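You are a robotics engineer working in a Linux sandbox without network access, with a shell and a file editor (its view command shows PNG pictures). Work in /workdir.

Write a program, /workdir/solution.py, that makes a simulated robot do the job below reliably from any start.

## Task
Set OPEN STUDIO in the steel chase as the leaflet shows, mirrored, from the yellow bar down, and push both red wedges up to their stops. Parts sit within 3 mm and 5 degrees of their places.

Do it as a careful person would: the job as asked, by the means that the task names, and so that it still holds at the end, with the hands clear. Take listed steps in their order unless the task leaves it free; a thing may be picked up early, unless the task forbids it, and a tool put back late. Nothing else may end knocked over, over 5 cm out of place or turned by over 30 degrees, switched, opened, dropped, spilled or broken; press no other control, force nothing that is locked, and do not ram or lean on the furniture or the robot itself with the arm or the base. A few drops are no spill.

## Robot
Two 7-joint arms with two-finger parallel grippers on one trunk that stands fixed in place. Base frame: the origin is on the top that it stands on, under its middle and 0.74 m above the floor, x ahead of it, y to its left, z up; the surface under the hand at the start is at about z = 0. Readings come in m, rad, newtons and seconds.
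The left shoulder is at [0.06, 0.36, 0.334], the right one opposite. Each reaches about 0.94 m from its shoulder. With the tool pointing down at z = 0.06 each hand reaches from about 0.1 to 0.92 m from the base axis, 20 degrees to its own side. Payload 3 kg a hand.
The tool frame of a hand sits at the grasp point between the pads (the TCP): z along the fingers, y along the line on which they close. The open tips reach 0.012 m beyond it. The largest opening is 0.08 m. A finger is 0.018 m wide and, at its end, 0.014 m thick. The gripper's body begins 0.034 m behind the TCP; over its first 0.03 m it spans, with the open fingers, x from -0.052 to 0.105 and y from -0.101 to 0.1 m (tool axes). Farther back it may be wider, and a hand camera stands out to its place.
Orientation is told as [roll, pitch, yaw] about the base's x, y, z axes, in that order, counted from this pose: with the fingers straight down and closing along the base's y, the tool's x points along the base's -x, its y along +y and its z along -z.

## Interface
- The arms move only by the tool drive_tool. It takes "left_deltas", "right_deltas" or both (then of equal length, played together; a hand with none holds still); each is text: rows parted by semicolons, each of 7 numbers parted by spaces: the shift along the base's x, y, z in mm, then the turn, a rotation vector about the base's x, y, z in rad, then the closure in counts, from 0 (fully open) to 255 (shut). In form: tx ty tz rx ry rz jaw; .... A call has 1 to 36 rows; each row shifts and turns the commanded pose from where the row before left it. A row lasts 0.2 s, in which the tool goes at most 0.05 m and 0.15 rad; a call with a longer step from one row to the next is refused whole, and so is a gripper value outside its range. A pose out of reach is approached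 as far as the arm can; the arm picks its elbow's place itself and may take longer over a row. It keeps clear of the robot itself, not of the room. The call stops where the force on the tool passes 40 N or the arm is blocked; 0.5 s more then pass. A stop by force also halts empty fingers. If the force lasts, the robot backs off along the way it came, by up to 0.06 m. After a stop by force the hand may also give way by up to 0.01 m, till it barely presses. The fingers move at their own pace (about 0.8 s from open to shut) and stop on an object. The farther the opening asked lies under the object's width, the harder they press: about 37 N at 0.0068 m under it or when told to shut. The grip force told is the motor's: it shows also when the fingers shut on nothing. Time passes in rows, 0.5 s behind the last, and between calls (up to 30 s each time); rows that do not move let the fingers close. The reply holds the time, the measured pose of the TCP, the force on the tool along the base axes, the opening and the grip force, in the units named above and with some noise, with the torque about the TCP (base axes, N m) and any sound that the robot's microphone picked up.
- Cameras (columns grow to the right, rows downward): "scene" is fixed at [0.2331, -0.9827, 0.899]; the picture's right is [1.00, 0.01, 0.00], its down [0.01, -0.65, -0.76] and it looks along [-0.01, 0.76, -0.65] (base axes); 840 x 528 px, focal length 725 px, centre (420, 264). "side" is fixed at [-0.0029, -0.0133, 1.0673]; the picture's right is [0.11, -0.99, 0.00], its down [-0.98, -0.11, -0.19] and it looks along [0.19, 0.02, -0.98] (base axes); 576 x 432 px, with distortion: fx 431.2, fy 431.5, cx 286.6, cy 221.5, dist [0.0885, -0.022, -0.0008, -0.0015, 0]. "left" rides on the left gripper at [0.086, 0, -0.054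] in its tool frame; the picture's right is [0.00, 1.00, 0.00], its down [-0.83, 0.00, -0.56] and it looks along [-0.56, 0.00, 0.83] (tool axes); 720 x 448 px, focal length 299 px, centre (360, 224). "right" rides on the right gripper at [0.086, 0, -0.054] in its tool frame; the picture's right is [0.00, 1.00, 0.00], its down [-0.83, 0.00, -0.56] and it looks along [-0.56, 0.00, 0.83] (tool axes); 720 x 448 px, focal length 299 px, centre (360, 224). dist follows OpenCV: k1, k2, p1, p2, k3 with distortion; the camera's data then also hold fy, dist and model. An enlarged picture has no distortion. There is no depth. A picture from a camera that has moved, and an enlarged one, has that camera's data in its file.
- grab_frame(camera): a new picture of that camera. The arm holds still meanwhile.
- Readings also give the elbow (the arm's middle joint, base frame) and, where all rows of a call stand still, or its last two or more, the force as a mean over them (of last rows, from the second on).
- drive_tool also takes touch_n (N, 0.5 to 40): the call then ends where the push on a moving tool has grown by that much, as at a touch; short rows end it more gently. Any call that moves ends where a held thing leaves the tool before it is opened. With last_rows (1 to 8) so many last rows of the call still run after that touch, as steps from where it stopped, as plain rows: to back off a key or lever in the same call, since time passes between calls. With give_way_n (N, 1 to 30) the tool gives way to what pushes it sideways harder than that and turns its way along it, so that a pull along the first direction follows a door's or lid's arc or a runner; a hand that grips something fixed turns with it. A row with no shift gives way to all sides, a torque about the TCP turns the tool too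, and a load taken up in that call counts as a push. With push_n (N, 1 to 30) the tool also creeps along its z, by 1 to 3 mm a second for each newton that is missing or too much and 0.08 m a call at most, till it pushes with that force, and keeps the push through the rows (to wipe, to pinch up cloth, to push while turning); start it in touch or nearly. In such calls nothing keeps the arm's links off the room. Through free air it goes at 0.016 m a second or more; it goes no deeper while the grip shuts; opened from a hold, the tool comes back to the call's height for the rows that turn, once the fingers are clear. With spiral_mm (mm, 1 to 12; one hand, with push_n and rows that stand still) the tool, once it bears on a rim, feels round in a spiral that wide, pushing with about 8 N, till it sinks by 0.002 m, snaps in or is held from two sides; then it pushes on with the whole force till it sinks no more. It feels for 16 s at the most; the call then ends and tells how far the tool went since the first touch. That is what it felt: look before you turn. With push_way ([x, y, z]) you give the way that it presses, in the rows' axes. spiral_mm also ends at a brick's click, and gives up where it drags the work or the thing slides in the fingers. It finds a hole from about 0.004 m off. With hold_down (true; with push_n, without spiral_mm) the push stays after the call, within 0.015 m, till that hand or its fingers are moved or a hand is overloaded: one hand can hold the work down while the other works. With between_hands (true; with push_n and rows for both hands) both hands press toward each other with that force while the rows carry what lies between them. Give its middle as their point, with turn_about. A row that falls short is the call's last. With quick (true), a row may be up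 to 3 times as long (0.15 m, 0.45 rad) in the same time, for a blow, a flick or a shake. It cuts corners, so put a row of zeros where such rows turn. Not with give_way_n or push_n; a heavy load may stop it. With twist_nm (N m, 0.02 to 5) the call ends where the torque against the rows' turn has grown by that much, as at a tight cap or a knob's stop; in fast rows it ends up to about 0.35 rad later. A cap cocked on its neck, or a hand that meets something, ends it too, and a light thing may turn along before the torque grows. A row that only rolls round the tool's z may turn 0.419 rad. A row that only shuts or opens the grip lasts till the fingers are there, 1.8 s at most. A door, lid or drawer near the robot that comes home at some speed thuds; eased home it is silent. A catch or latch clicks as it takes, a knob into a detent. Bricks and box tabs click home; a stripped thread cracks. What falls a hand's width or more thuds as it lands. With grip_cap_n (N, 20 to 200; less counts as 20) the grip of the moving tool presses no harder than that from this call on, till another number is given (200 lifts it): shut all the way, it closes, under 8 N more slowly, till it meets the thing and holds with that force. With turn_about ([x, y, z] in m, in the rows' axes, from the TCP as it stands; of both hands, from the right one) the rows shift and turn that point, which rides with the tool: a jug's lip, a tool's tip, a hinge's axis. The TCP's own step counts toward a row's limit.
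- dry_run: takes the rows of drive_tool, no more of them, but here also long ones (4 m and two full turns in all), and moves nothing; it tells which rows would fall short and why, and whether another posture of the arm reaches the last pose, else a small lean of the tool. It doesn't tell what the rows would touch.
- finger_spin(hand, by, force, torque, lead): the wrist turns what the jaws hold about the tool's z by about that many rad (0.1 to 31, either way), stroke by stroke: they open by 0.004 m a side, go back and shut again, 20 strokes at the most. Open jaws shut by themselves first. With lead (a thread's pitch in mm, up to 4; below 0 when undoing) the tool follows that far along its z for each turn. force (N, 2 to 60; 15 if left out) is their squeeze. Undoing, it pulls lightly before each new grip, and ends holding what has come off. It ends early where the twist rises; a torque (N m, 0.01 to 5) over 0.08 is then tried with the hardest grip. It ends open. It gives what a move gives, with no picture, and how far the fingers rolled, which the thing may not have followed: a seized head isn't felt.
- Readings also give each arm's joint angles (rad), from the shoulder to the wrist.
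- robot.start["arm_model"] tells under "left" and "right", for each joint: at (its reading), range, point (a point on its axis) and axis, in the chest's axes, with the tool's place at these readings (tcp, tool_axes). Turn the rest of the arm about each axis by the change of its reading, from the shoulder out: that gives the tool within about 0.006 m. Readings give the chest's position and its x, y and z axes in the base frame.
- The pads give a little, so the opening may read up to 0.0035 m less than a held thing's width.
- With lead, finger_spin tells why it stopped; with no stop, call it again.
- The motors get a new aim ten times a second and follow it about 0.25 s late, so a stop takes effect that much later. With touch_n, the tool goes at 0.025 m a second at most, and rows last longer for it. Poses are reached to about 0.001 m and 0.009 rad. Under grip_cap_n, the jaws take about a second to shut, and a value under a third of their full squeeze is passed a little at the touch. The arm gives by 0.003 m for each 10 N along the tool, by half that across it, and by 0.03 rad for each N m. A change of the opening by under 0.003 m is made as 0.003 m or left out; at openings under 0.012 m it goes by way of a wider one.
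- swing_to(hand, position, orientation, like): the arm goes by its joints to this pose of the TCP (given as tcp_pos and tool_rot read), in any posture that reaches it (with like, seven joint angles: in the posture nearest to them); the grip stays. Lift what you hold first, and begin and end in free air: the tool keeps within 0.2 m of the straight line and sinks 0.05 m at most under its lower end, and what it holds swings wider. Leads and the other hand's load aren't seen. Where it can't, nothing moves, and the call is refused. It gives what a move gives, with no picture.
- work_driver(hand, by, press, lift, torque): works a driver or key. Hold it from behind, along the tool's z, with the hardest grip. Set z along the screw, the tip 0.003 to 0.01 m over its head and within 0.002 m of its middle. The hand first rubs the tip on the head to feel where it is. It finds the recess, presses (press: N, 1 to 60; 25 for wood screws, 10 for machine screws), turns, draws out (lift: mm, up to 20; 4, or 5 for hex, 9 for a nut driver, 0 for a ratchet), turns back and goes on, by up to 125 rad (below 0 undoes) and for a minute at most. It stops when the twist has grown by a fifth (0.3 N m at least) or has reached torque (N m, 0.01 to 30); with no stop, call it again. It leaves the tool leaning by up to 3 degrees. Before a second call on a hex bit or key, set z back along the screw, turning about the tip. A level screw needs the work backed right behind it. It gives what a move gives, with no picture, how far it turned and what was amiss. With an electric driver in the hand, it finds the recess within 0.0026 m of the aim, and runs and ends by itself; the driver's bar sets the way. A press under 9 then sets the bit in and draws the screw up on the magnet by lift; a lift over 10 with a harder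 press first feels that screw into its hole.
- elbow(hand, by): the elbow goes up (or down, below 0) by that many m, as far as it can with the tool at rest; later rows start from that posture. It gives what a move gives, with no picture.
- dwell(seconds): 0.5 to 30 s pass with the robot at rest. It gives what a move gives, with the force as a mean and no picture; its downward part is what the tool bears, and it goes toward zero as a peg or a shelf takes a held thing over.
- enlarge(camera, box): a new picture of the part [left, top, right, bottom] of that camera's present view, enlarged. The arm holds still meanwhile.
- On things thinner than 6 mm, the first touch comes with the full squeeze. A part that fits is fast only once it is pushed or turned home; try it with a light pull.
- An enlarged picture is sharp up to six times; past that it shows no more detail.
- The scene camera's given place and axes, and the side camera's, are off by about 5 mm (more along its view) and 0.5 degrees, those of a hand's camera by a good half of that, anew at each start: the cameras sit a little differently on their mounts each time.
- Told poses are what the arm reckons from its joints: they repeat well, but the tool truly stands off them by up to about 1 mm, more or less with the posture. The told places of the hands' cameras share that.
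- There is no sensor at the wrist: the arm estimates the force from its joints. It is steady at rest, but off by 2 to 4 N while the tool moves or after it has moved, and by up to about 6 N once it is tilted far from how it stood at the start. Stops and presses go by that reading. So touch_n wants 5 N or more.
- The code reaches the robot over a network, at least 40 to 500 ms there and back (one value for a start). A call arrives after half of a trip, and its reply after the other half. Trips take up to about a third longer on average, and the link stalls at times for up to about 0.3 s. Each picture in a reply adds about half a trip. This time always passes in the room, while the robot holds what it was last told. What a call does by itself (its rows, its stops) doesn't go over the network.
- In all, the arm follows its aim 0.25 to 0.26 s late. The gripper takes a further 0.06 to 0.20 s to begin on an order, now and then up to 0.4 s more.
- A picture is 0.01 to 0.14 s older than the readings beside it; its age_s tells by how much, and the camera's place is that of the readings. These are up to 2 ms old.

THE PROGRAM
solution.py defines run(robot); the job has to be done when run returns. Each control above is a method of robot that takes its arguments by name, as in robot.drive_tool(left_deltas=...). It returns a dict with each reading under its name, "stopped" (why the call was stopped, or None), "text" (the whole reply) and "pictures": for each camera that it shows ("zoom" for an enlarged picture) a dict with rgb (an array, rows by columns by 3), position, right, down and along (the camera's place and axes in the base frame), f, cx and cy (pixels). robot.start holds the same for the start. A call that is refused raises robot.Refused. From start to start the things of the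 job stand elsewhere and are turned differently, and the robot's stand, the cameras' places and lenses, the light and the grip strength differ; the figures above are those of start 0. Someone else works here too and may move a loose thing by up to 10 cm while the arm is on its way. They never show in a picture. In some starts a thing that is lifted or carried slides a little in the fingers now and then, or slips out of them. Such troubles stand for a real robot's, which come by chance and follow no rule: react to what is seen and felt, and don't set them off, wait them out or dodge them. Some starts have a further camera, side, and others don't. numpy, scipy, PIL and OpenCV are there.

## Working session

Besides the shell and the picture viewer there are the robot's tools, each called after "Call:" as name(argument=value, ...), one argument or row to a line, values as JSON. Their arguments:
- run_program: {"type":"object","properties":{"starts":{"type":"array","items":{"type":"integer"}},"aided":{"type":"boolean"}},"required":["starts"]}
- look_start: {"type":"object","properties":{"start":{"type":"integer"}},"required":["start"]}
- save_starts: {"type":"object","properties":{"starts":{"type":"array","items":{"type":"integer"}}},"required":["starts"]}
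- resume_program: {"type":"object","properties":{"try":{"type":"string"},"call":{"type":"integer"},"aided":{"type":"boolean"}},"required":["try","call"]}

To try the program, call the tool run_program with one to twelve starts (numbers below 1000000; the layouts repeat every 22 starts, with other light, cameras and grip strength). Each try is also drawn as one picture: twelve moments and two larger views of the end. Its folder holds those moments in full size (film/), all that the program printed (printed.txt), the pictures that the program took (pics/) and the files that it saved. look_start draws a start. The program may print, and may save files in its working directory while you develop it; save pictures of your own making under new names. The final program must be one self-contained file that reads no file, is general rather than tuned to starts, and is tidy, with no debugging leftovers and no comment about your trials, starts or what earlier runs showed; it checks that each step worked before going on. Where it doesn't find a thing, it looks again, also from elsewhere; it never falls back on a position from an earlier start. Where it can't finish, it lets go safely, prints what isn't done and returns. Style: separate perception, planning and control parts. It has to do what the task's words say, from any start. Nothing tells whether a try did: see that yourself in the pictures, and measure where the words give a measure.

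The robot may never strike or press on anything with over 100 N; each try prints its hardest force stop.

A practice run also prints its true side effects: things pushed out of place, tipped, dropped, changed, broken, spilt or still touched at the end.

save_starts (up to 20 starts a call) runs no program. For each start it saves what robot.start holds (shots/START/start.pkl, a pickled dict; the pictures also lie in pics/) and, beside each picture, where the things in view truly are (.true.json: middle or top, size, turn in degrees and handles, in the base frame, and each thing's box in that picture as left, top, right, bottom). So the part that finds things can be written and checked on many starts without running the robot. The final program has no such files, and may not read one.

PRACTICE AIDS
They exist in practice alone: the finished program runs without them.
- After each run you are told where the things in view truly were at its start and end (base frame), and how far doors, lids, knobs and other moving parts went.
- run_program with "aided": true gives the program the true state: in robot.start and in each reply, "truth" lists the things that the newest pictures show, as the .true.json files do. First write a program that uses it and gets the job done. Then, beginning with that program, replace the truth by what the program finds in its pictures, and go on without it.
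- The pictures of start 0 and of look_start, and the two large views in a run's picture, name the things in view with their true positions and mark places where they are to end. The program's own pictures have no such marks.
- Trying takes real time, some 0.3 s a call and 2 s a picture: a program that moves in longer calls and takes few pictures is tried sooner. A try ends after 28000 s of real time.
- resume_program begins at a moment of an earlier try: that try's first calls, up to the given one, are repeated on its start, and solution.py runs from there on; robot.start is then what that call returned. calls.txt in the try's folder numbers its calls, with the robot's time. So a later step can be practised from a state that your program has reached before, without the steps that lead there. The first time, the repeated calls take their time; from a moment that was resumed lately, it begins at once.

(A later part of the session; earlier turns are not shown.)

```bash
cd /workdir && cat src/c3_parts.py src/c4_bench.py
```

```text
TABLE_WARMTH, TABLE_REACH = 0.39, 0.57


def silhouette(view, things, margin=0):
    """The pixels of a view that some things cover."""
    mask = np.zeros(view.shades.shape[:2], np.uint8)
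    for thing in things:
        for solid in thing.kind.solids:
            corners = apply(thing.pose, solid.corners)
            depths = (corners - view.eye) @ view.frame[:3, 2]
            if depths.min() < 10 * MM:
                pairs = np.array(list(itertools.product(corners, repeat=2)))
                corners = np.linspace(pairs[:, 0], pairs[:, 1], 40).reshape(-1, 3)
                corners = corners[(corners - view.eye) @ view.frame[:3, 2] > 10 * MM]
            if len(corners):
                cv2.fillConvexPoly(mask, cv2.convexHull(np.int32(np.round(view.project(corners)))), 1)
    return cv2.dilate(mask, np.ones((2 * margin + 1,) * 2, np.uint8)) > 0


def ramp(*terms):
    return np.clip(np.minimum.reduce(terms), -1, 1).astype(np.float32)


def colour_evidence(view, bench):
    """For each colour of the parts, how much each pixel speaks for it (1) or against it (-1)."""
    colours, camera = tints(view.shades), view.camera
    ground = view.at_height(np.dstack(np.indices(colours.shape[:2])[::-1]), 0)
    on_bench = ((ground[..., 0] > BENCH_LOW[0]) & (ground[..., 0] < BENCH_HIGH[0]) & (abs(ground[..., 1] - bench.slab.middle[1]) < TABLE_REACH)
                & (unit(view.eye - ground)[..., 2] > math.cos(66 * DEG)))
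    masked = ~on_bench | silhouette(view, view.screens, 6) | silhouette(view, bench.leaflets, 2)
    on_slab, bare_table = silhouette(view, [bench.slab]), ~masked & ~silhouette(view, [bench.slab], 3)
    bare_slab = on_slab & ~masked & ~silhouette(view, [bench.chase], 3) & (greyness(view) > 0)
    if bare_slab.mean() > 0.05 or camera.grey is None:
        camera.grey = np.median(colours[bare_slab], 0)
    if bare_table.mean() > 0.25 and bare_slab.mean() > 0.05 or camera.table is None:
        camera.table = np.median(colours[bare_table], 0) - camera.grey
    light, warm, green = cv2.split(colours - camera.grey)
    warm, green = warm * TABLE_WARMTH / camera.table[1], green * TABLE_WARMTH / camera.table[1]

    def over_table(layer):
        """A layer, less what the bare table shows nearby."""
        stride = round(min(30, 6.5 * MM * view.focal / view.eye[2]))
        filled = np.where(bare_table, layer, np.median(layer[bare_table]) if bare_table.any() else 0)
        return layer - cv2.resize(ndimage.median_filter(filled[::stride, ::stride], 11), layer.shape[::-1])

    paleness = (over_table(cv2.GaussianBlur(green - 0.06 * warm, (0, 0), 1.5))
                + 0.05 * np.clip(over_table(light), 0, 0.3) - 0.012) / 0.008
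    pale = np.where(on_slab, np.minimum((warm - 0.2) / 0.07, (green - 0.02) / 0.015), paleness)
    evidence = dict(boxwood=ramp((warm - 0.58) / 0.08, (green - 0.035) / 0.025, (0.2 - green) / 0.03),
                    red=ramp((-0.1 - green) / 0.04, (warm - 0.3) / 0.1),
                    brown=ramp((warm - 0.45) / 0.1, (0.03 - green) / 0.02, (green + 0.1) / 0.03, (-0.45 - light) / 0.15),
                    pale=ramp(pale, (0.64 - warm) / 0.06, (warm - 0.15) / 0.07))
    stroke = np.ones((round(9 * MM * view.focal / view.eye[2]) | 1,) * 2, np.uint8)
    among_wood = cv2.morphologyEx(evidence["boxwood"], cv2.MORPH_CLOSE, stroke)
    evidence["sort"] = np.maximum.reduce([evidence["boxwood"], ramp(among_wood, (-0.4 - light) / 0.15),
                                          ramp((-0.9 - light) / 0.25, (warm - 0.05) / 0.1, (green + 0.12) / 0.03),
                                          ramp((-0.75 - light) / 0.15, (warm - 0.45) / 0.1, (green + 0.1) / 0.03)])
    return {name: layer * ~masked for name, layer in evidence.items()}


class Terrain:
    """The heights of the table and of some things on it; parts count as a little smaller than they are."""

    def __init__(self, things, parts=()):
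        self.heights = np.maximum(self.relief(things, 1), self.relief(parts, 3))

    @staticmethod
    def relief(things, shrinkage):
        heights = np.zeros(np.int32(np.subtract(BENCH_HIGH, BENCH_LOW) / MM)[::-1], np.float32)
        solids = [apply(thing.pose, solid.corners) for thing in things for solid in thing.kind.solids]
        for corners in sorted(solids, key=lambda corners: corners[:, 2].max()):
            outline = cv2.convexHull(np.int32(np.round((corners[:, :2] - BENCH_LOW) / MM)))
            cv2.fillConvexPoly(heights, outline, float(corners[:, 2].max()))
        return cv2.erode(heights, np.ones((2 * shrinkage + 1,) * 2, np.uint8))

    def under(self, points):
        cells = np.float32((points[..., :2] - BENCH_LOW) / MM)
        return cv2.remap(self.heights, cells, None, cv2.INTER_NEAREST, borderMode=cv2.BORDER_REPLICATE)

    def lower(self, kind, poses):
        """A stack of poses, each let down until the part touches the terrain."""
        points = carried(poses, kind.frame_points)
        return shifted(poses, (self.under(points) - points[..., 2]).max(1)[:, None] * Z)

    def uneven(self, kind, poses):
        """For a stack of poses: whether there is a step in the ground under the part."""
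        return np.ptp(self.under(carried(poses, kind.frame_points * 1.1)), axis=1) > MM


def lean(poses):
    """The angle by which parts stand off their nearest face."""
    return np.arccos(np.minimum(1, abs(poses[..., 2, :3]).max(-1)))


def levelled(frame):
    """A pose turned onto its nearest face."""
    axis = np.argmax(abs(frame[2, :3]))
    return pose(frame[:3, 3], turn_between(frame[:3, axis] * np.sign(frame[2, axis]), Z) @ frame[:3, :3])


def long_turns(kind):
    """The different poses of a kind that leave its long axis in line."""
    distinct = []
    for quarter, end in itertools.product(range(4), (0, math.pi)):
        turned = turn(np.eye(3)[np.argmax(kind.size)], quarter * math.pi / 2) @ turn(Z, end)
        if not any(np.allclose(turned, known @ symmetry) for known in distinct for symmetry in kind.symmetries):
            distinct.append(turned)
    return distinct


ROLLS = [rot(Y, quarter * math.pi / 2) for quarter in range(4)]
FACES = ROLLS + [rot(X, math.pi / 2), rot(X, -math.pi / 2)]


def legibility(kind, areas, shades):
    """For each pose: how well the dark places on each face of a sort match its inked places (-1 to 1)."""
    def within_faces(values):
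        means = (areas * values) @ kind.skin_faces / (areas @ kind.skin_faces + 1e-12)
        return values - means @ kind.skin_faces.T

    ink, dark = within_faces(np.float32(kind.skin_inked)), within_faces(-shades)
    return (areas * ink * dark).sum(1) / np.sqrt((areas * ink ** 2).sum(1) * (areas * (dark ** 2 + 0.01)).sum(1) + 1e-18)


@dataclass
class Reading:
    """A guess at a part: the area of its colour, the shares of its edges and skin that show, its legibility."""
    thing: Thing
    area: float
    edges: float
    fill: float
    legibility: float

    @property
    def merit(self):
        return 0.4 * math.log(max(self.area / MM ** 2, 1)) + self.edges + self.legibility

    @property
    def beyond_doubt(self):
        """Whether this is a broad sort whose letter shows plainly."""
        return self.edges > 0.7 and self.legibility > 0.65 and self.thing.pose[2, 2] > 0.7 and self.thing.kind is not SORTS["I"]


def likeliest(readings):
    return max(readings, key=lambda reading: reading.merit, default=None)


def aligned(kind, frame, wanted):
    """Of the poses that a part's symmetries allow, the one that is turned most like a wanted pose."""
    return max((frame @ symmetry for symmetry in kind.symmetries), key=lambda option: (option[:3, :3] * wanted[:3, :3]).sum())


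def alike(first, second):
    """Whether two guesses name the same kind, lying the same way."""
    return first.kind is second.kind and apart(aligned(first.kind, first.pose, second.pose), second.pose)[1] < 25 * DEG


class Search:
    """Finds parts in some views by matching their shapes to the colours there."""

    def __init__(self, views, bench, kinds, sought=None):
        self.views, self.chase, self.kinds, self.random = views, bench.chase, kinds, np.random.default_rng(0)
        for view in views:
            view.evidence = view.evidence or colour_evidence(view, bench)
        self.evidence = [copy.deepcopy(view.evidence) for view in views]
        self.reds = [np.ascontiguousarray(view.shades[..., 0]) for view in views]
        self.known = []
        self.terrain = Terrain([bench.slab, bench.chase], [part for part in bench.parts if part is not sought and bench.in_chase(part)])
        for part in bench.parts:
            if part is not sought:
                self.explain(part)

    def explain(self, thing):
        """From now on, the pixels that a thing covers speak for no other."""
        self.known.append(thing)
        for view, evidence in zip(self.views, self.evidence):
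            mask = silhouette(view, [thing], 1)
            for layer in evidence.values():
                layer[mask] = np.minimum(layer[mask], -0.1)

    def votes(self, kind, poses, stride=1):
        """For each view that shows them: the poses' areas of skin, and the evidence and the shades on these."""
        skin = np.float32([*kind.skin[::stride].T, np.ones(len(kind.skin[::stride]))])
        for view, evidence, reds in zip(self.views, self.evidence, self.reds):
            if view.shows(poses[0, :3, 3], -kind.size.max() / 2 * view.focal / view.eye[2]):
                local = np.float32(inverse(view.frame) @ poses)[:, :3]
                points = local @ skin
                pixels = np.float32(np.dstack([points[:, axis] / points[:, 2] * view.focal + view.centre[axis] for axis in (0, 1)]))
                facing = np.einsum("nij,ni->nj", local[..., :3], -unit(local[..., 3])) @ np.float32(kind.skin_normals[::stride].T)
                votes = cv2.remap(evidence["sort" if kind.glyph else kind.colour], pixels, None, cv2.INTER_LINEAR)
                areas = np.maximum(facing, 0) * np.float32(kind.skin_areas[::stride] * stride) * (votes != 0)
                yield areas, votes, sample(reds, pixels) if stride == 1 else None

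    def cover(self, kind, poses, lettered=False):
        """For each pose: the area that the part would show in the views, weighed by the evidence there."""
        total = 0
        for areas, votes, shades in self.votes(kind, poses, 1 if lettered else 3):
            total += (areas * votes).sum(1)
            if lettered and kind.glyph:
                total += areas.sum(1) * legibility(kind, areas, shades)
        return total * (1 - 0.1 * lean(poses))

    def screens(self, thing):
        return [self.chase, *[part for part in self.known if math.dist(part.middle, thing.middle) < 0.12]]

    def evolve(self, kind, poses, rounds, brood, lettered=False):
        """Improve a stack of poses by random trials, each line on its own."""
        best = self.cover(kind, poses, lettered)
        for size in rounds:
            count = len(poses) * brood
            steps = self.random.normal(size=(count, 5)) * (self.random.random((count, 5)) < 0.6) * size * MM
            trials = np.repeat(poses, brood, 0)
            trials[:, :2, 3] += steps[:, :2]
            spins = steps[:, 2:] / (kind.size.max() / 2) * (1.5, 1.5, 1)
            trials[:, :3, :3] = Rotation.from_rotvec(spins).as_matrix() @ trials[:, :3, :3]
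            trials = self.terrain.lower(kind, trials)
            tried = self.cover(kind, trials, lettered).reshape(-1, brood)
            better = tried.max(1) > best
            poses[better] = trials[np.arange(len(poses)) * brood + tried.argmax(1)][better]
            best = np.maximum(best, tried.max(1))
        order = np.argsort(-best)
        return poses[order], best[order]

    def rough_poses(self, kind, seed):
        """The best poses of a shape that lies over a seed point, and their scores."""
        count = 1500
        faces = [face for face in FACES if abs(face[2]) @ kind.size < 60 * MM]
        spins = Rotation.from_rotvec(self.random.uniform(0, 2 * math.pi, (count, 1)) * Z).as_matrix()
        rotations = spins @ np.array(faces)[self.random.integers(len(faces), size=count)]
        offsets = self.random.uniform(-0.5, 0.5, (count, 3)) * (kind.size - 0.5 * np.median(kind.size))
        positions = np.append(seed, 0) + np.einsum("nij,nj->ni", rotations, offsets) + self.random.normal(size=(count, 3)) * 2 * MM
        poses = self.terrain.lower(kind, stacked(positions, rotations))
        poses = poses[np.argsort(-self.cover(kind, poses))[:16]]
        poses, _ = self.evolve(kind, poses, (5, 4, 3, 3), 20)
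        return self.evolve(kind, poses[:6], (3, 2, 1.5, 1, 0.7), 30)

    def reading(self, thing):
        """How well a part matches the views."""
        total, filled, legible = 1e-9, 0, 0
        for areas, votes, shades in self.votes(thing.kind, thing.pose[None]):
            total, filled = total + areas.sum(), filled + (areas * votes).sum()
            legible += areas.sum() * legibility(thing.kind, areas, shades)[0] if thing.kind.glyph else 0
        return Reading(thing, self.cover(thing.kind, thing.pose[None])[0],
                       agreement(self.views, thing, self.screens(thing)) or 0, filled / total, legible / total)

    def polished(self, kind, rough):
        """A part fitted to its edges: lying level if that matches well, else at any slant."""
        level = Thing(kind, self.terrain.lower(kind, levelled(rough)[None])[0])
        fit(self.views, {level: LEVEL}, (3, 2.5, 2, 1.5, 1, 0.7), self.screens(level))
        readings = [self.reading(level)]
        if readings[0].edges < 0.6 or self.terrain.uneven(kind, level.pose[None])[0]:
            slanted = Thing(kind, rough.copy())
            fit(self.views, {slanted: spread((3, 3, 1.5), 8)}, (3, 2.5, 2, 1.5, 1, 0.7), self.screens(slanted))
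            readings.append(self.reading(slanted))
        return max(readings, key=lambda reading: reading.merit + 0.06 * (reading.thing is level))

    def readings(self, kinds, roughs):
        """What may lie at some rough poses: each of some kinds, on each long face and either way round."""
        trials = []
        for kind in kinds:
            poses = np.array([rough @ turned for rough in roughs for turned in long_turns(kind)])
            poses, scores = self.evolve(kind, self.terrain.lower(kind, poses), (1.5, 1), 8, True)
            trials += [(score, kind, found) for found, score in zip(poses, scores)]
        trials.sort(key=lambda trial: -trial[0])
        return [self.polished(kind, self.evolve(kind, found[None], (2, 1.5, 1, 0.7), 30, True)[0][0])
                for _, kind, found in trials[:8]]

    def rival_readings(self, thing):
        """Readings that start from a good one: as another kind, another way up or a little aside."""
        if thing.kind.size.max() > 0.1:
            return [self.polished(thing.kind, thing.pose @ pose(along * MM * X)) for along in (-14, -9, -4, 4, 9, 14)]
        asides = (0, -8, 8) if thing.kind is SORTS["I"] else (0,)
        kinds = [kind for kind in self.kinds if kind.colour == thing.kind.colour] if thing.kind.glyph else [thing.kind]
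        return self.readings(kinds, [thing.pose @ pose(aside * MM * X) for aside in asides])

    def identify(self, colour, seed):
        """The readings of the part of some colour that lies over a seed point."""
        groups = [[kind for kind in family if kind in self.kinds] for family in FAMILIES if family[0].colour == colour]
        roughs = [(*self.rough_poses(group[0], seed), group) for group in groups if group]
        most = max(scores[0] for _, scores, _ in roughs)
        readings = [reading for poses, scores, group in roughs if scores[0] > max(0.75 * most, 200 * MM ** 2)
                    for reading in self.readings(group, poses[:1])]
        best = likeliest(readings)
        return readings + self.rival_readings(best.thing) if best and not best.beyond_doubt else readings

    def seeds(self, colour):
        """Places where a colour shows that no known part explains, strongest first."""
        plan = Plan(BENCH_LOW, BENCH_HIGH, 2 * MM)
        tried = np.zeros((len(plan.ys), len(plan.xs)), np.uint8)
        for _ in range(40):
            layers = [np.maximum(evidence[colour], 0) for evidence in self.evidence]
            peaks = cv2.GaussianBlur(np.float32(plan.mean(self.views, layers, 0.02)), (0, 0), 3) * (1 - tried)
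            if peaks.max() < 0.22:
                return
            cv2.circle(tried, np.unravel_index(peaks.argmax(), peaks.shape)[::-1], 8, 1, -1)
            yield plan.place(peaks.argmax())

    def discover(self):
        """The parts in the views that aren't known yet: first the plain cases, then the doubtful ones."""
        for least_edges, least_fill in ((0.62, 0.3), (0.5, 0.2)):
            for colour in dict.fromkeys(kind.colour for kind in ALL_KINDS if kind in self.kinds):
                for seed in self.seeds(colour):
                    readings = self.identify(colour, seed)
                    best = likeliest(readings)
                    if best and best.edges > least_edges and best.fill > least_fill:
                        rival = likeliest([reading for reading in readings if not alike(reading.thing, best.thing)])
                        unclear = best.thing.pose[2, 2] < 0.7 or bool(rival and best.merit - rival.merit < 0.12)
                        best.thing.doubts = self.kinds if best.thing.kind.glyph and unclear else ()
                        self.explain(best.thing)
                        yield best.thing


FAMILIES = [[WEDGE], [SORTS[letter] for letter in "SOPENTUDHL"], [SORTS["I"]], [STICK], [SPACER], [REGLET]]
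ALL_KINDS = [kind for family in FAMILIES for kind in family]
STOCK = Counter([slot.kind for slot in forme()] + [SORTS["H"], SORTS["L"]])
# =====================================================================================
# Perception: what is known of the bench, and how new pictures bring it up to date.
# =====================================================================================

CLOSE_REACHES = (3, 2, 1.5, 1, 0.7)


def find_in_hand(view, load):
    """Fit a held part (its pose is in the tool's frame); it may have slid or turned between the pads."""
    views, guesses = [view.within(view.tool)], []
    for x, z, angle in [(0, 0, 0), *itertools.product((0, -5, 5), (0, -4, 4, 8), (0, -12, 12))]:
        guess = Thing(load.kind, pose([x * MM, 0, z * MM], rot(Y, angle * DEG)) @ load.pose)
        fit(views, {guess: spread((3, 0.7, 3), (1, 8, 1)) if guesses else spread((1.5, 0.7, 0.7), (1, 2, 1))}, CLOSE_REACHES)
        guesses.append(((agreement(views, guess) or 0) - 0.03 * bool(guesses), guess))
        if guesses[0][0] > 0.8:
            break
    share, guess = max(guesses, key=lambda guess: guess[0])
    return guess if share > 0.45 else None


class Bench:
    """The slab, the chase, the leaflet and the parts."""

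    def __init__(self, chase, views):
        self.chase, self.slab = chase, find_slab(views, chase)
        self.leaflets = [leaflet for leaflet in [find_leaflet(views, self.slab)] if leaflet]
        self.parts = []

    def things(self, without=None):
        return [Thing(TABLE), Thing(ROBOT_FEET), Thing(MAST), self.slab, self.chase, *self.leaflets,
                *[part for part in self.parts if part is not without]]

    def obstacles(self, without=None):
        return Obstacles(self.things(without))

    def missing(self):
        """The kinds of the parts that aren't accounted for."""
        return tuple(STOCK - Counter(part.kind for part in self.parts if not part.doubts))

    def doubtful(self):
        """The parts that want a closer look: they were read unsurely, or there are too many of their kind."""
        surplus = Counter(part.kind for part in self.parts) - STOCK
        return ([part for part in self.parts if part.doubts]
                or [part for part in self.parts if part.kind in surplus and not part.inspected and not self.in_chase(part)])

    def in_chase(self, part):
        return (abs(apply(inverse(self.chase.pose), part.middle)[:2]) < (CHASE_WIDTH / 2 + 0.02, CHASE_LENGTH / 2 + 0.02)).all()

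    def home(self, part, slot):
        return aligned(part.kind, self.chase.pose @ slot.home, part.pose)

    def offset(self, part, slot):
        """The shift and turn of a part from its home in a slot, in the chase's axes."""
        return difference(slot.home, aligned(part.kind, inverse(self.chase.pose) @ part.pose, slot.home))

    def seated(self, slot):
        """The part that lies flat in a slot, or on its way from the entry to it."""
        run = np.minimum(slot.path[0][:3, 3] - slot.home[:3, 3], 0)
        for part in self.parts:
            if part.kind is slot.kind:
                offset = self.offset(part, slot)
                shift = offset[:3] - np.clip(offset[:3], run, 0)
                if (abs(shift) < np.array([7, 12, 3]) * MM).all() and (abs(offset[3:]) < np.array([6, 6, 14]) * DEG).all():
                    return part
        return None

    def move_chase(self, frame):
        for part in filter(self.in_chase, self.parts):
            part.pose = frame @ inverse(self.chase.pose) @ part.pose
        self.chase.pose = frame

    def follow_chase(self, views, screens=()):
        """Fit the chase, which lies loose, to some close views; False if it isn't about where it was."""
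        chase = Thing(CHASE, pose([*self.chase.middle[:2], CHASE_FLOOR], rot(Z, heading(self.chase.pose[:, 0]))))
        screens = [*screens, *self.parts]
        fit(views, {chase: spread((4, 4, 0.7), (0.1, 0.1, 3))}, (4, *CLOSE_REACHES), screens)
        if (agreement(views, chase, screens) or 0) < 0.45:
            return False
        self.move_chase(chase.pose)
        return True

    def follow(self, views, part, screens=(), shifts=(0,)):
        """Fit a part that lies as it did, starting from some shifts of it; False if it doesn't show there."""
        screens = [self.chase, *screens, *[near for near in self.parts if near is not part and math.dist(near.middle, part.middle) < 0.13]]
        views = [view for view in views if view.commands(part.middle)]
        guesses = [Thing(part.kind, shifted(part.pose, shift)) for shift in shifts]
        for guess in guesses:
            fit(views, {guess: spread((1.5, 1.5, 0.2), (0.1, 0.1, 3))}, CLOSE_REACHES[1:], screens)
        shares = [agreement(views, guess, screens) for guess in guesses]
        if None in shares:
            return True
        if max(shares) > 0.4:
            part.pose = guesses[np.argmax(shares)].pose
        return max(shares) > 0.4

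    def refit(self, views, part, kinds=()):
        """Read a part anew about where it was, as its own kind or as any of some kinds; None if it is gone."""
        search = Search(views, self, kinds or [part.kind], part)
        best = search.polished(part.kind, part.pose)
        if kinds or not best.beyond_doubt:
            rivals = search.rival_readings(best.thing)
            if kinds or best.edges < 0.65:
                rivals += search.identify(part.kind.colour, part.middle[:2])
            rival = likeliest(rivals)
            best = rival if rival and rival.merit > best.merit + 0.05 * (not kinds) else best
        if best.edges < 0.5 or best.fill < 0.15:
            self.parts.remove(part)
            return None
        part.kind, part.pose = best.thing.kind, aligned(best.thing.kind, best.thing.pose, part.pose)
        return best

    def revise(self, views):
        """Check all that some wide views show well, and seek the missing parts in them."""
        if any(view.commands(self.chase.middle) for view in views) and not self.follow_chase(views):
            for chase in filter(None, map(spot_chase, views)):
                self.move_chase(chase.pose)
            self.follow_chase(views)
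        unseen = [part for part in self.parts if not self.follow(views, part)]
        unseen = [part for part in unseen if not self.refit([view for view in views if view.commands(part.middle)], part)]
        if self.missing():
            self.parts += Search(views, self, self.missing()).discover()
        self.parts += [part for part in unseen if part.kind in self.missing() and self.follow(views, part)]
```

```bash
cd /workdir && cat src/d_kinematics.py src/e_body.py src/f_grasps.py
```

```text
# =====================================================================================
# Planning: the arms.  The left arm is the mirror image of the right one.
# =====================================================================================

SHOULDER = np.array([0.06, -0.36, 0.334])
MIRROR = np.diag([1.0, -1.0, 1.0, 1.0])
UPPER_ARM, FOREARM, ELBOW_OFFSET, WRIST_OFFSET, WRIST_TO_TCP = 0.316, 0.384, 0.0825, 0.088, 0.207
JOINT_LOW = np.array([-2.862, -1.728, -2.862, 0.105, -2.862, -0.576, -3.648])
JOINT_HIGH = np.array([2.862, 1.728, 2.862, 3.037, 2.862, 3.124, 2.077])


def spins(axis, angles):
    """A stack of poses turned about one of the three axes."""
    first, second = (axis + 1) % 3, (axis + 2) % 3
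    frames = np.tile(np.eye(4), (len(angles), 1, 1))
    frames[:, first, first] = frames[:, second, second] = np.cos(angles)
    frames[:, second, first] = np.sin(angles)
    frames[:, first, second] = -np.sin(angles)
    return frames


def link_frames(side, joints):
    """For postures (n x 7): the frames of the seven links and of the tool (8 x n x 4 x 4)."""
    q = np.atleast_2d(joints).T
    frames = [pose(SHOULDER) @ spins(2, q[0])]
    frames.append(frames[-1] @ spins(1, q[1]))
    frames.append(frames[-1] @ pose(UPPER_ARM * Z) @ spins(2, q[2]))
    frames.append(frames[-1] @ pose(ELBOW_OFFSET * X) @ spins(1, q[3]))
    frames.append(frames[-1] @ pose(FOREARM * Z - ELBOW_OFFSET * X) @ spins(2, q[4]))
    frames.append(frames[-1] @ spins(1, q[5]))
    frames.append(frames[-1] @ pose(-WRIST_OFFSET * X) @ spins(2, q[6]))
    frames.append(frames[-1] @ pose(WRIST_TO_TCP * Z))
    frames = np.array(frames)
    return MIRROR @ frames @ MIRROR if side == "left" else frames


def postures(side, tool, steps=120):
    """All postures within the joints' ranges that reach a pose, over steps of the last joint."""
    tool = MIRROR @ tool @ MIRROR if side == "left" else tool
    q7 = np.tile(np.linspace(JOINT_LOW[6], JOINT_HIGH[6], steps), 2)
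    link6 = (tool @ pose(-WRIST_TO_TCP * Z)) @ spins(2, -q7) @ pose(WRIST_OFFSET * X)
    reach = np.einsum("nij,ni->nj", link6[:, :3, :3], link6[:, :3, 3] - SHOULDER)
    upper, fore = math.hypot(UPPER_ARM, ELBOW_OFFSET), math.hypot(FOREARM, ELBOW_OFFSET)
    with np.errstate(invalid="ignore"):
        bend = np.arccos(((reach ** 2).sum(1) - upper ** 2 - fore ** 2) / (2 * upper * fore))
        q4 = bend + math.atan2(ELBOW_OFFSET, UPPER_ARM) + math.atan2(ELBOW_OFFSET, FOREARM)
        along = FOREARM + UPPER_ARM * np.cos(q4) + ELBOW_OFFSET * np.sin(q4)
        spread = np.arccos(along / np.hypot(reach[:, 0], reach[:, 2]))
    q6 = np.arctan2(-reach[:, 0], reach[:, 2]) + np.repeat([1, -1], steps) * spread
    q6 = (q6 + 2) % (2 * math.pi) - 2
    across = np.cos(q6) * reach[:, 0] + np.sin(q6) * reach[:, 2]
    q5 = np.arctan2(reach[:, 1], -across)
    link3 = link6 @ spins(1, -q6) @ spins(2, -q5) @ spins(1, -q4)
    found = []
    for sign in (1, -1):
        q1 = np.arctan2(sign * link3[:, 1, 2], sign * link3[:, 0, 2])
        q2 = sign * np.arccos(np.clip(link3[:, 2, 2], -1, 1))
        q3 = np.arctan2(sign * link3[:, 2, 1], -sign * link3[:, 2, 0])
        found.append(np.column_stack([q1, q2, q3, q4, q5, q6, q7]))
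    found = np.vstack(found)
    return found[((found > JOINT_LOW) & (found < JOINT_HIGH)).all(1)]


def lattice(x0, x1, y0, y1, z0, z1, pitch):
    """Points on the surface of a box, all given in millimetres."""
    spans = [np.linspace(a, b, 1 + math.ceil(abs(b - a) / pitch)) for a, b in ((x0, x1), (y0, y1), (z0, z1))]
    points = np.stack(np.meshgrid(*spans), -1).reshape(-1, 3)
    return points[((points == (x0, y0, z0)) | (points == (x1, y1, z1))).any(1)] * MM


def beads(start, end, radius):
    """A capsule, given in millimetres, as a string of balls (x, y, z, radius)."""
    count = 2 + int(math.dist(start, end) / 35)
    return np.column_stack([np.linspace(start, end, count), np.full(count, radius)]) * MM


def gap(first, second):
    """The least distance between two stacks of sets of balls."""
    distances = np.linalg.norm(first[..., :, None, :3] - second[..., None, :, :3], axis=-1)
    return (distances - first[..., :, None, 3] - second[..., None, :, 3]).min((-1, -2))


# The hand in the tool's frame: the shut fingers, and the body with its camera.
WIDE_OPEN, FINGER_TIP, FINGER_THICKNESS = 80 * MM, 12 * MM, 14.5 * MM
FINGER = np.vstack([lattice(-9, 9, 0, 14.5, -7, 12, 6.5), lattice(-10, 10, 2, 20, -16, -12, 7),
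                    lattice(-10.5, 10.5, 2, 27, -34, -22, 9)])
FINGERS, FINGER_SIDES = np.vstack([FINGER, FINGER * (1, -1, 1)]), np.repeat([Y, -Y], len(FINGER), 0)
PALM = np.vstack([lattice(-20, 20, -101, 101, -90, -34, 14), lattice(-31, 31, -55, 55, -100, -46, 16),
                  lattice(-52, -27, -16, 16, -84, -46, 13), lattice(72, 96, -22, 22, -74, -46, 12),
                  lattice(90, 106, -22, 22, -84, -62, 12), lattice(30, 90, -12, 12, -100, -78, 15)])
DOWN = np.diag([-1.0, 1.0, -1.0])

# Each arm as balls, by the number of the frame that they ride on.
UPPER_LINKS = [(0, beads((0, 0, -300), (0, 0, -60), 60)), (0, beads((0, -70, 0), (0, 70, 0), 60)),
               (1, beads((0, 0, 0), (0, 0, 240), 58))]
MIDDLE_LINKS = [(3, beads((0, -55, 0), (0, 55, 0), 58)), (4, beads((0, 0, -300), (0, 0, -200), 58))]
WRIST_LINKS = [(4, beads((0, 75, -170), (0, 85, -20), 35)), (5, beads((0, -35, 0), (0, 70, 0), 50)),
               (7, beads((0, 0, -250), (0, 0, -125), 46)), (7, beads((0, -45, -130), (0, 45, -130), 32))]
HAND_LINKS = [(7, np.vstack([beads((0, -75, -75), (0, 75, -75), 28), beads((0, -82, -52), (0, 82, -52), 22),
                             beads((-35, 0, -65), (-35, 0, -65), 24), beads((45, 0, -85), (90, 0, -66), 24),
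                             beads((0, -42, -20), (0, 42, -20), 15), beads((0, -36, 0), (0, 36, 0), 12)]))]
STAND = np.vstack([beads((-20, y, 20), (55, y, 20), 78) for y in (-360, 360)])


def posed_balls(frames, links):
    """The balls of some links for a stack of postures (n x balls x 4)."""
    return np.hstack([np.dstack([carried(frames[number], balls[:, :3]), np.tile(balls[:, 3], (frames.shape[1], 1))])
                      for number, balls in links])


class Obstacles:
    """Things that a hand or its load could touch, and how much room they leave (3 cm at the most)."""
    HORIZON = 30 * MM

    def __init__(self, things):
        self.solids = []
        for thing in things:
            for solid in thing.kind.solids:
                corners, normals = apply(thing.pose, solid.corners), solid.normals @ thing.pose[:3, :3].T
                self.solids.append((np.float32(normals), np.float32(solid.offsets + normals @ thing.middle)[:, None],
                                    corners.min(0), corners.max(0)))

    def room(self, points, radii=0.0):
        """For each set in a stack of sets of points (or balls): its least distance."""
        flat, reach = np.ascontiguousarray(points.reshape(-1, 3).T), self.HORIZON + np.max(radii)
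        least = np.full(flat.shape[1], reach, np.float32)
        lowest, highest = flat.min(1, initial=9), flat.max(1, initial=-9)
        for normals, offsets, low, high in self.solids:
            if (low - reach < highest).all() and (high + reach > lowest).all():
                near = np.flatnonzero((flat[2] < high[2] + reach) & (flat[0] > low[0] - reach) & (flat[0] < high[0] + reach)
                                      & (flat[1] > low[1] - reach) & (flat[1] < high[1] + reach))
                least[near] = np.minimum(least[near], (normals @ flat[:, near] - offsets).max(0))
        return (least.reshape(points.shape[:-1]) - radii).min(-1)

    def hand_room(self, tools, openings):
        """For a stack of tool poses: the room round the hand."""
        spans = np.broadcast_to(openings, len(tools))[:, None, None] / 2
        room = self.room(carried(tools, FINGERS + FINGER_SIDES * spans))
        clear = room > -MM
        room[clear] = np.minimum(room[clear], self.room(carried(tools[clear], PALM)) - 1.5 * MM)
        return room

    def part_room(self, kind, poses):
        return self.room(carried(poses, kind.frame_points))


ROBOT_GUARD = Obstacles([Thing(KEEP_CLEAR)])
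SIDES = ("left", "right")
HOME_POSTURE = np.array([0.4, 0.0, 0.0, 2.3, 0.0, 0.85, -0.6])
PARKED = np.array([-0.55, -0.3, 0.0, 2.4, 0.0, 1.04, -0.55])
EFFORT = np.array([0.07, 0.1, 0.07, 0.1, 0.15, 0.1, 0.06])


def other(side):
    return SIDES[side == "left"]


def to_open_air(tool):
    """The shift that takes a tool well above the slab, away from the robot and the leaflet."""
    return (0.36, np.clip(tool[1, 3], -0.3, 0.3), 0.3) - tool[:3, 3]


def strain(joints):
    """How awkward postures are: near the ends of the joints' ranges, or with the arm wrung."""
    margins = np.minimum(joints - JOINT_LOW, JOINT_HIGH - joints)
    return (6 * (np.maximum(0.35 - margins, 0) ** 2).sum(-1) + np.clip(0.3 - joints[..., 5], 0, 0.5)
            + (joints - HOME_POSTURE) ** 2 @ [0.05, 0.1, 0.15, 0, 0.15, 0.1, 0.02])


@dataclass(eq=False)
class Arm:
    """An arm as the planner sees it: its posture, and that of the other arm while this one works."""
    side: str
    joints: np.ndarray
    other_joints: np.ndarray

    def __post_init__(self):
        frames = link_frames(other(self.side), self.other_joints)
        self.others = np.vstack([STAND, posed_balls(frames, UPPER_LINKS + MIDDLE_LINKS + WRIST_LINKS + HAND_LINKS)[0]])

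    def room(self, joints, obstacles):
        """For a stack of postures: the room that the links have beyond what the robot demands."""
        frames = link_frames(self.side, joints)
        upper, middle, wrist, hand = (posed_balls(frames, links) for links in (UPPER_LINKS, MIDDLE_LINKS, WRIST_LINKS, HAND_LINKS))
        links = np.hstack([middle, wrist])
        return np.minimum.reduce([gap(wrist, upper) - 30 * MM, gap(hand, upper) - 20 * MM, gap(links, self.others) - 30 * MM,
                                  gap(hand, self.others) - 10 * MM, obstacles.room(links[..., :3], links[0, :, 3]) - 15 * MM])

    def visit(self, tools, obstacles):
        """The cost of the best posture in which to pass some nearby poses, and that posture at the first."""
        families = [postures(self.side, tool) for tool in tools]
        if not all(map(len, families)):
            return math.inf, None
        chains = np.array([family[(abs(family - families[0][:, None]) @ EFFORT).argmin(1)] for family in families])
        jumps = (abs(chains - chains[0]) @ EFFORT).max(0)
        costs = strain(chains).max(0) + 10 * np.maximum(jumps - 0.12, 0) + abs(chains[0] - self.joints) @ EFFORT
        order = np.argsort(costs)
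        for batch in (order[:12:2], order[12:150:6]):
            if len(batch):
                rooms = self.room(chains[:, batch].reshape(-1, 7), obstacles).reshape(len(tools), -1)
                for index in batch[(rooms > 0).all(0)]:
                    return costs[index], chains[0, index]
        return math.inf, None

    def tools(self, joints):
        return link_frames(self.side, joints)[-1]

    def passes(self, path, obstacles, opening, load):
        """Whether a swing through a stack of postures keeps clear of everything and near the straight way."""
        tools = self.tools(path)
        rooms = [self.room(path, obstacles) + 12 * MM, obstacles.hand_room(tools, opening),
                 ROBOT_GUARD.hand_room(tools, WIDE_OPEN) + 8 * MM]
        if load:
            rooms.append(obstacles.part_room(load.kind, tools @ load.pose))
        places = tools[:, :3, 3]
        return (all(room.min() >= min(14 * MM, room[0] - MM, room[-1] - MM) for room in rooms)
                and places[:, 2].min() > places[[0, -1], 2].min() - 0.04
                and np.linalg.norm(places - np.linspace(places[0], places[-1], len(places)), axis=1).max() < 0.18)

    def drawn_out(self, joints, share):
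        """The nearest posture with the tool drawn some way towards the open air."""
        tool = self.tools(joints)[0]
        found = postures(self.side, shifted(tool, share * to_open_air(tool)))
        return found[(abs(found - joints) @ EFFORT).argmin()] if len(found) else joints

    def route(self, goal, obstacles, opening, load):
        """The postures through which the arm can swing to a goal; None if no clear way is found."""
        def clear(*route):
            return all(self.passes(np.linspace(*leg, 30), obstacles, opening, load) for leg in zip(route, route[1:]))

        def halved(first, last, depth):
            if clear(first, last):
                return [last]
            for share in (0.4, 0.9) if depth else ():
                via = self.drawn_out((first + last) / 2, share)
                if (head := halved(first, via, depth - 1)) and (tail := halved(via, last, depth - 1)):
                    return head + tail
            return None

        start, middle = self.joints, (self.joints + goal) / 2
        for vias in ([], [(middle, 0.25)], [(middle, 0.7)], [(start, 0.4)], [(goal, 0.4)]):
            route = [*[self.drawn_out(*via) for via in vias], goal]
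            if clear(start, *route):
                return route
        for share in (0.3, 0.6, 1):
            first, last = self.drawn_out(start, share), self.drawn_out(goal, share)
            if clear(start, first) and clear(last, goal) and (route := halved(first, last, 3)):
                return [first, *route, goal]
        return None

# =====================================================================================
# Planning: grasps, and where a part can be taken with them.
# =====================================================================================

GRASP = np.dtype([("hold", float, (4, 4)), ("aim", float, (4, 4)), ("width", float), ("cost", float), ("turn", int),
                  ("way", float, 3), ("room", float), ("slack", float)])
PAD = np.array([(x, 0, z) for x in np.linspace(-8, 8, 7) for z in np.linspace(-5.5, 11, 7)]) * MM
PAD_MIDDLE = PAD.mean(0)
PICK_SLACK, RELEASE_SLACK, HOVER, SIDESTEP = 6 * MM, 5 * MM, 65 * MM, 35 * MM


@functools.cache
def all_grasps(kind):
    """The ways to hold a part: the tool's pose in the part's frame (hold) and the width between the pads."""
    groups = []
    for (block, axis), sign, angle in itertools.product(kind.pinches, (1, -1), np.arange(0, 360, 10) * DEG):
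        low, high, closing = block.corners.min(0), block.corners.max(0), sign * np.eye(3)[axis]
        spans = [[(low[i] + high[i]) / 2] if i == axis else np.linspace(low[i] - 3.5 * MM, high[i] + 3.5 * MM, 9) for i in range(3)]
        middles = np.array(list(itertools.product(*spans)))
        along = rot(closing, angle) @ np.eye(3)[axis - 1]
        rotation = np.column_stack([np.cross(closing, along), closing, along])
        group = np.zeros(len(middles), GRASP)
        group["hold"] = group["aim"] = stacked(middles - rotation @ PAD_MIDDLE, rotation)
        pads = carried(group["hold"], PAD)
        overlap = ((pads > low) & (pads < high)).all(2).mean(1)
        group["width"], group["turn"], group["slack"] = high[axis] - low[axis], len(groups), PICK_SLACK
        group["cost"] = 0.2 / np.maximum(overlap, 0.01) + np.linalg.norm(middles, axis=1) / (50 * MM)
        groups.append(group[overlap > 0.17])
    return np.concatenate(groups)


def tilt(tools):
    """The angle by which the fingers point away from straight down."""
    return np.arccos(np.clip(-tools[..., 2, 2], -1, 1))


def best_of_each_turn(grasps):
    grasps = grasps[np.argsort(grasps["cost"])]
    return grasps[np.sort(np.unique(grasps["turn"], return_index=True)[1])]


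def crowding(room, wanted):
    """A cost for having less room than is wanted."""
    return np.maximum(0, 1 - room / wanted)


def retreat(frames, way):
    """The two waypoints by which a hand or a part leaves a spot: first along a way, then straight up."""
    step = SIDESTEP * way
    return shifted(frames, step), shifted(frames, step + (HOVER - step[..., 2:]) * Z)


def ways_out(obstacles, kind, places, holds, openings):
    """For parts held at some places: the best direction in which to come and go, and the room on that way."""
    tools = places @ holds
    closing, places = tools[:, :3, 1], np.broadcast_to(places, tools.shape)
    best_way, best_room = np.zeros((len(tools), 3)), np.full(len(tools), -1.0)
    for way in (unit(Z - closing[:, 2:] * closing), -tools[:, :3, 2]):
        room, hover = np.where((best_room < 5 * MM) & ((way * best_way).sum(1) < 0.995), 1.0, -1.0), retreat(tools, way)[1]
        for back in (0, 8 * MM, 20 * MM, SIDESTEP, None):
            clear = room > 0
            stage = hover[clear] if back is None else shifted(tools[clear], back * way[clear])
            rooms = [room[clear], obstacles.hand_room(stage, WIDE_OPEN if back is None else openings[clear]),
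                     ROBOT_GUARD.hand_room(stage, WIDE_OPEN) + 3 * MM]
            if back:
                rooms.append(obstacles.part_room(kind, shifted(places[clear], back * way[clear])) + 2 * MM)
            room[clear] = np.minimum.reduce(rooms)
        better = room > best_room
        best_way[better], best_room[better] = way[better], room[better]
    return best_way, best_room


def skewed(grasps, thing, angle):
    """Grasps that come at a part askew; the closing fingers turn it straight."""
    grasps, swing = grasps.copy(), rot(thing.pose[2, :3], angle)
    pads = carried(grasps["hold"], PAD_MIDDLE[None])[:, 0]
    grasps["aim"] = shifted(pose(rotation=swing) @ grasps["hold"], pads - pads @ swing.T)
    grasps["slack"] += 34 * MM * abs(math.sin(angle))
    grasps["cost"] += 4 * abs(angle)
    return grasps[grasps["width"] + grasps["slack"] < WIDE_OPEN]


def pickable(grasps, thing, obstacles):
    """Those of some grasps with which a part can be picked up where it lies."""
    tools = thing.pose @ grasps["aim"]
    grasps = grasps[(tilt(tools) < 72 * DEG) & (abs(tools[:, 2, 1]) < 0.6)]
    grasps = grasps[obstacles.hand_room(thing.pose @ grasps["aim"], grasps["width"] + grasps["slack"]) > 1.5 * MM]
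    grasps = grasps[Obstacles([Thing(thing.kind)]).hand_room(grasps["aim"], grasps["width"] + grasps["slack"]) > MM]
    grasps["way"], grasps["room"] = ways_out(obstacles, thing.kind, thing.pose, grasps["aim"], grasps["width"] + grasps["slack"])
    grasps["cost"] += 1.5 * crowding(grasps["room"], 5 * MM) + 0.3 * tilt(thing.pose @ grasps["aim"]) ** 2
    return grasps[grasps["room"] > 1.5 * MM]


def settable(grasps, places, obstacles, most_tilt):
    """Those of some grasps that leave the fingers room when the part is set down at some places."""
    grasps = grasps[tilt(places[0] @ grasps["hold"]) < most_tilt]
    room = np.full(len(grasps), 1.0)
    for place in places:
        clear = grasps[room > 0]
        room[room > 0] = np.minimum(room[room > 0], obstacles.hand_room(place @ clear["hold"], clear["width"] + RELEASE_SLACK))
    grasps["cost"] += 2 * crowding(room, 3 * MM) + 3 * tilt(places[0] @ grasps["hold"])
    return grasps[room > 1.2 * MM]


def flips_needed(kind, frame):
    """How many quarter turns part a pose from lying face up."""
    return round(1 - max((levelled(frame) @ symmetry)[2, 2] for symmetry in kind.symmetries))


def steady_faces(kind):
    """The poses in which a part stands firmly."""
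    return [pose(rotation=face) for face in FACES if abs(face[2]) @ kind.size < 2.3 * (abs(face[:2]) @ kind.size).min()]


GROUND = Obstacles([Thing(TABLE)])


def restings(kind, grasps, faces):
    """For the best grasps with which a part can be laid on one of some faces: the grasp and the pose.

    The part may be let go leaning a little, to settle on the face by itself.
    """
    options = []
    for face, slant in itertools.product(faces, np.array([0, -7, 7, -14, 14]) * DEG):
        found = grasps[(abs((face @ grasps["hold"])[:, 2, 1]) < 0.3) & (tilt(face @ grasps["hold"]) < 85 * DEG)]
        if len(found):
            spins = Rotation.from_rotvec((face @ found["hold"])[:, :3, 1] * slant).as_matrix()
            places = stacked(np.zeros((len(found), 3)), spins) @ face
            places = shifted(places, -carried(places, kind.corners)[..., 2].min(1)[:, None] * Z)
            room = GROUND.hand_room(places @ found["hold"], found["width"] + RELEASE_SLACK)
            found["cost"] += 1.5 * crowding(room, 5 * MM) + 0.3 * tilt(places @ found["hold"]) ** 2 + 3 * abs(slant)
            options += zip(found[room > 1.5 * MM], places[room > 1.5 * MM])
    options.sort(key=lambda option: -option[0]["cost"])
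    return sorted({grasp["turn"]: (grasp, place) for grasp, place in options}.values(), key=lambda option: option[0]["cost"])
```

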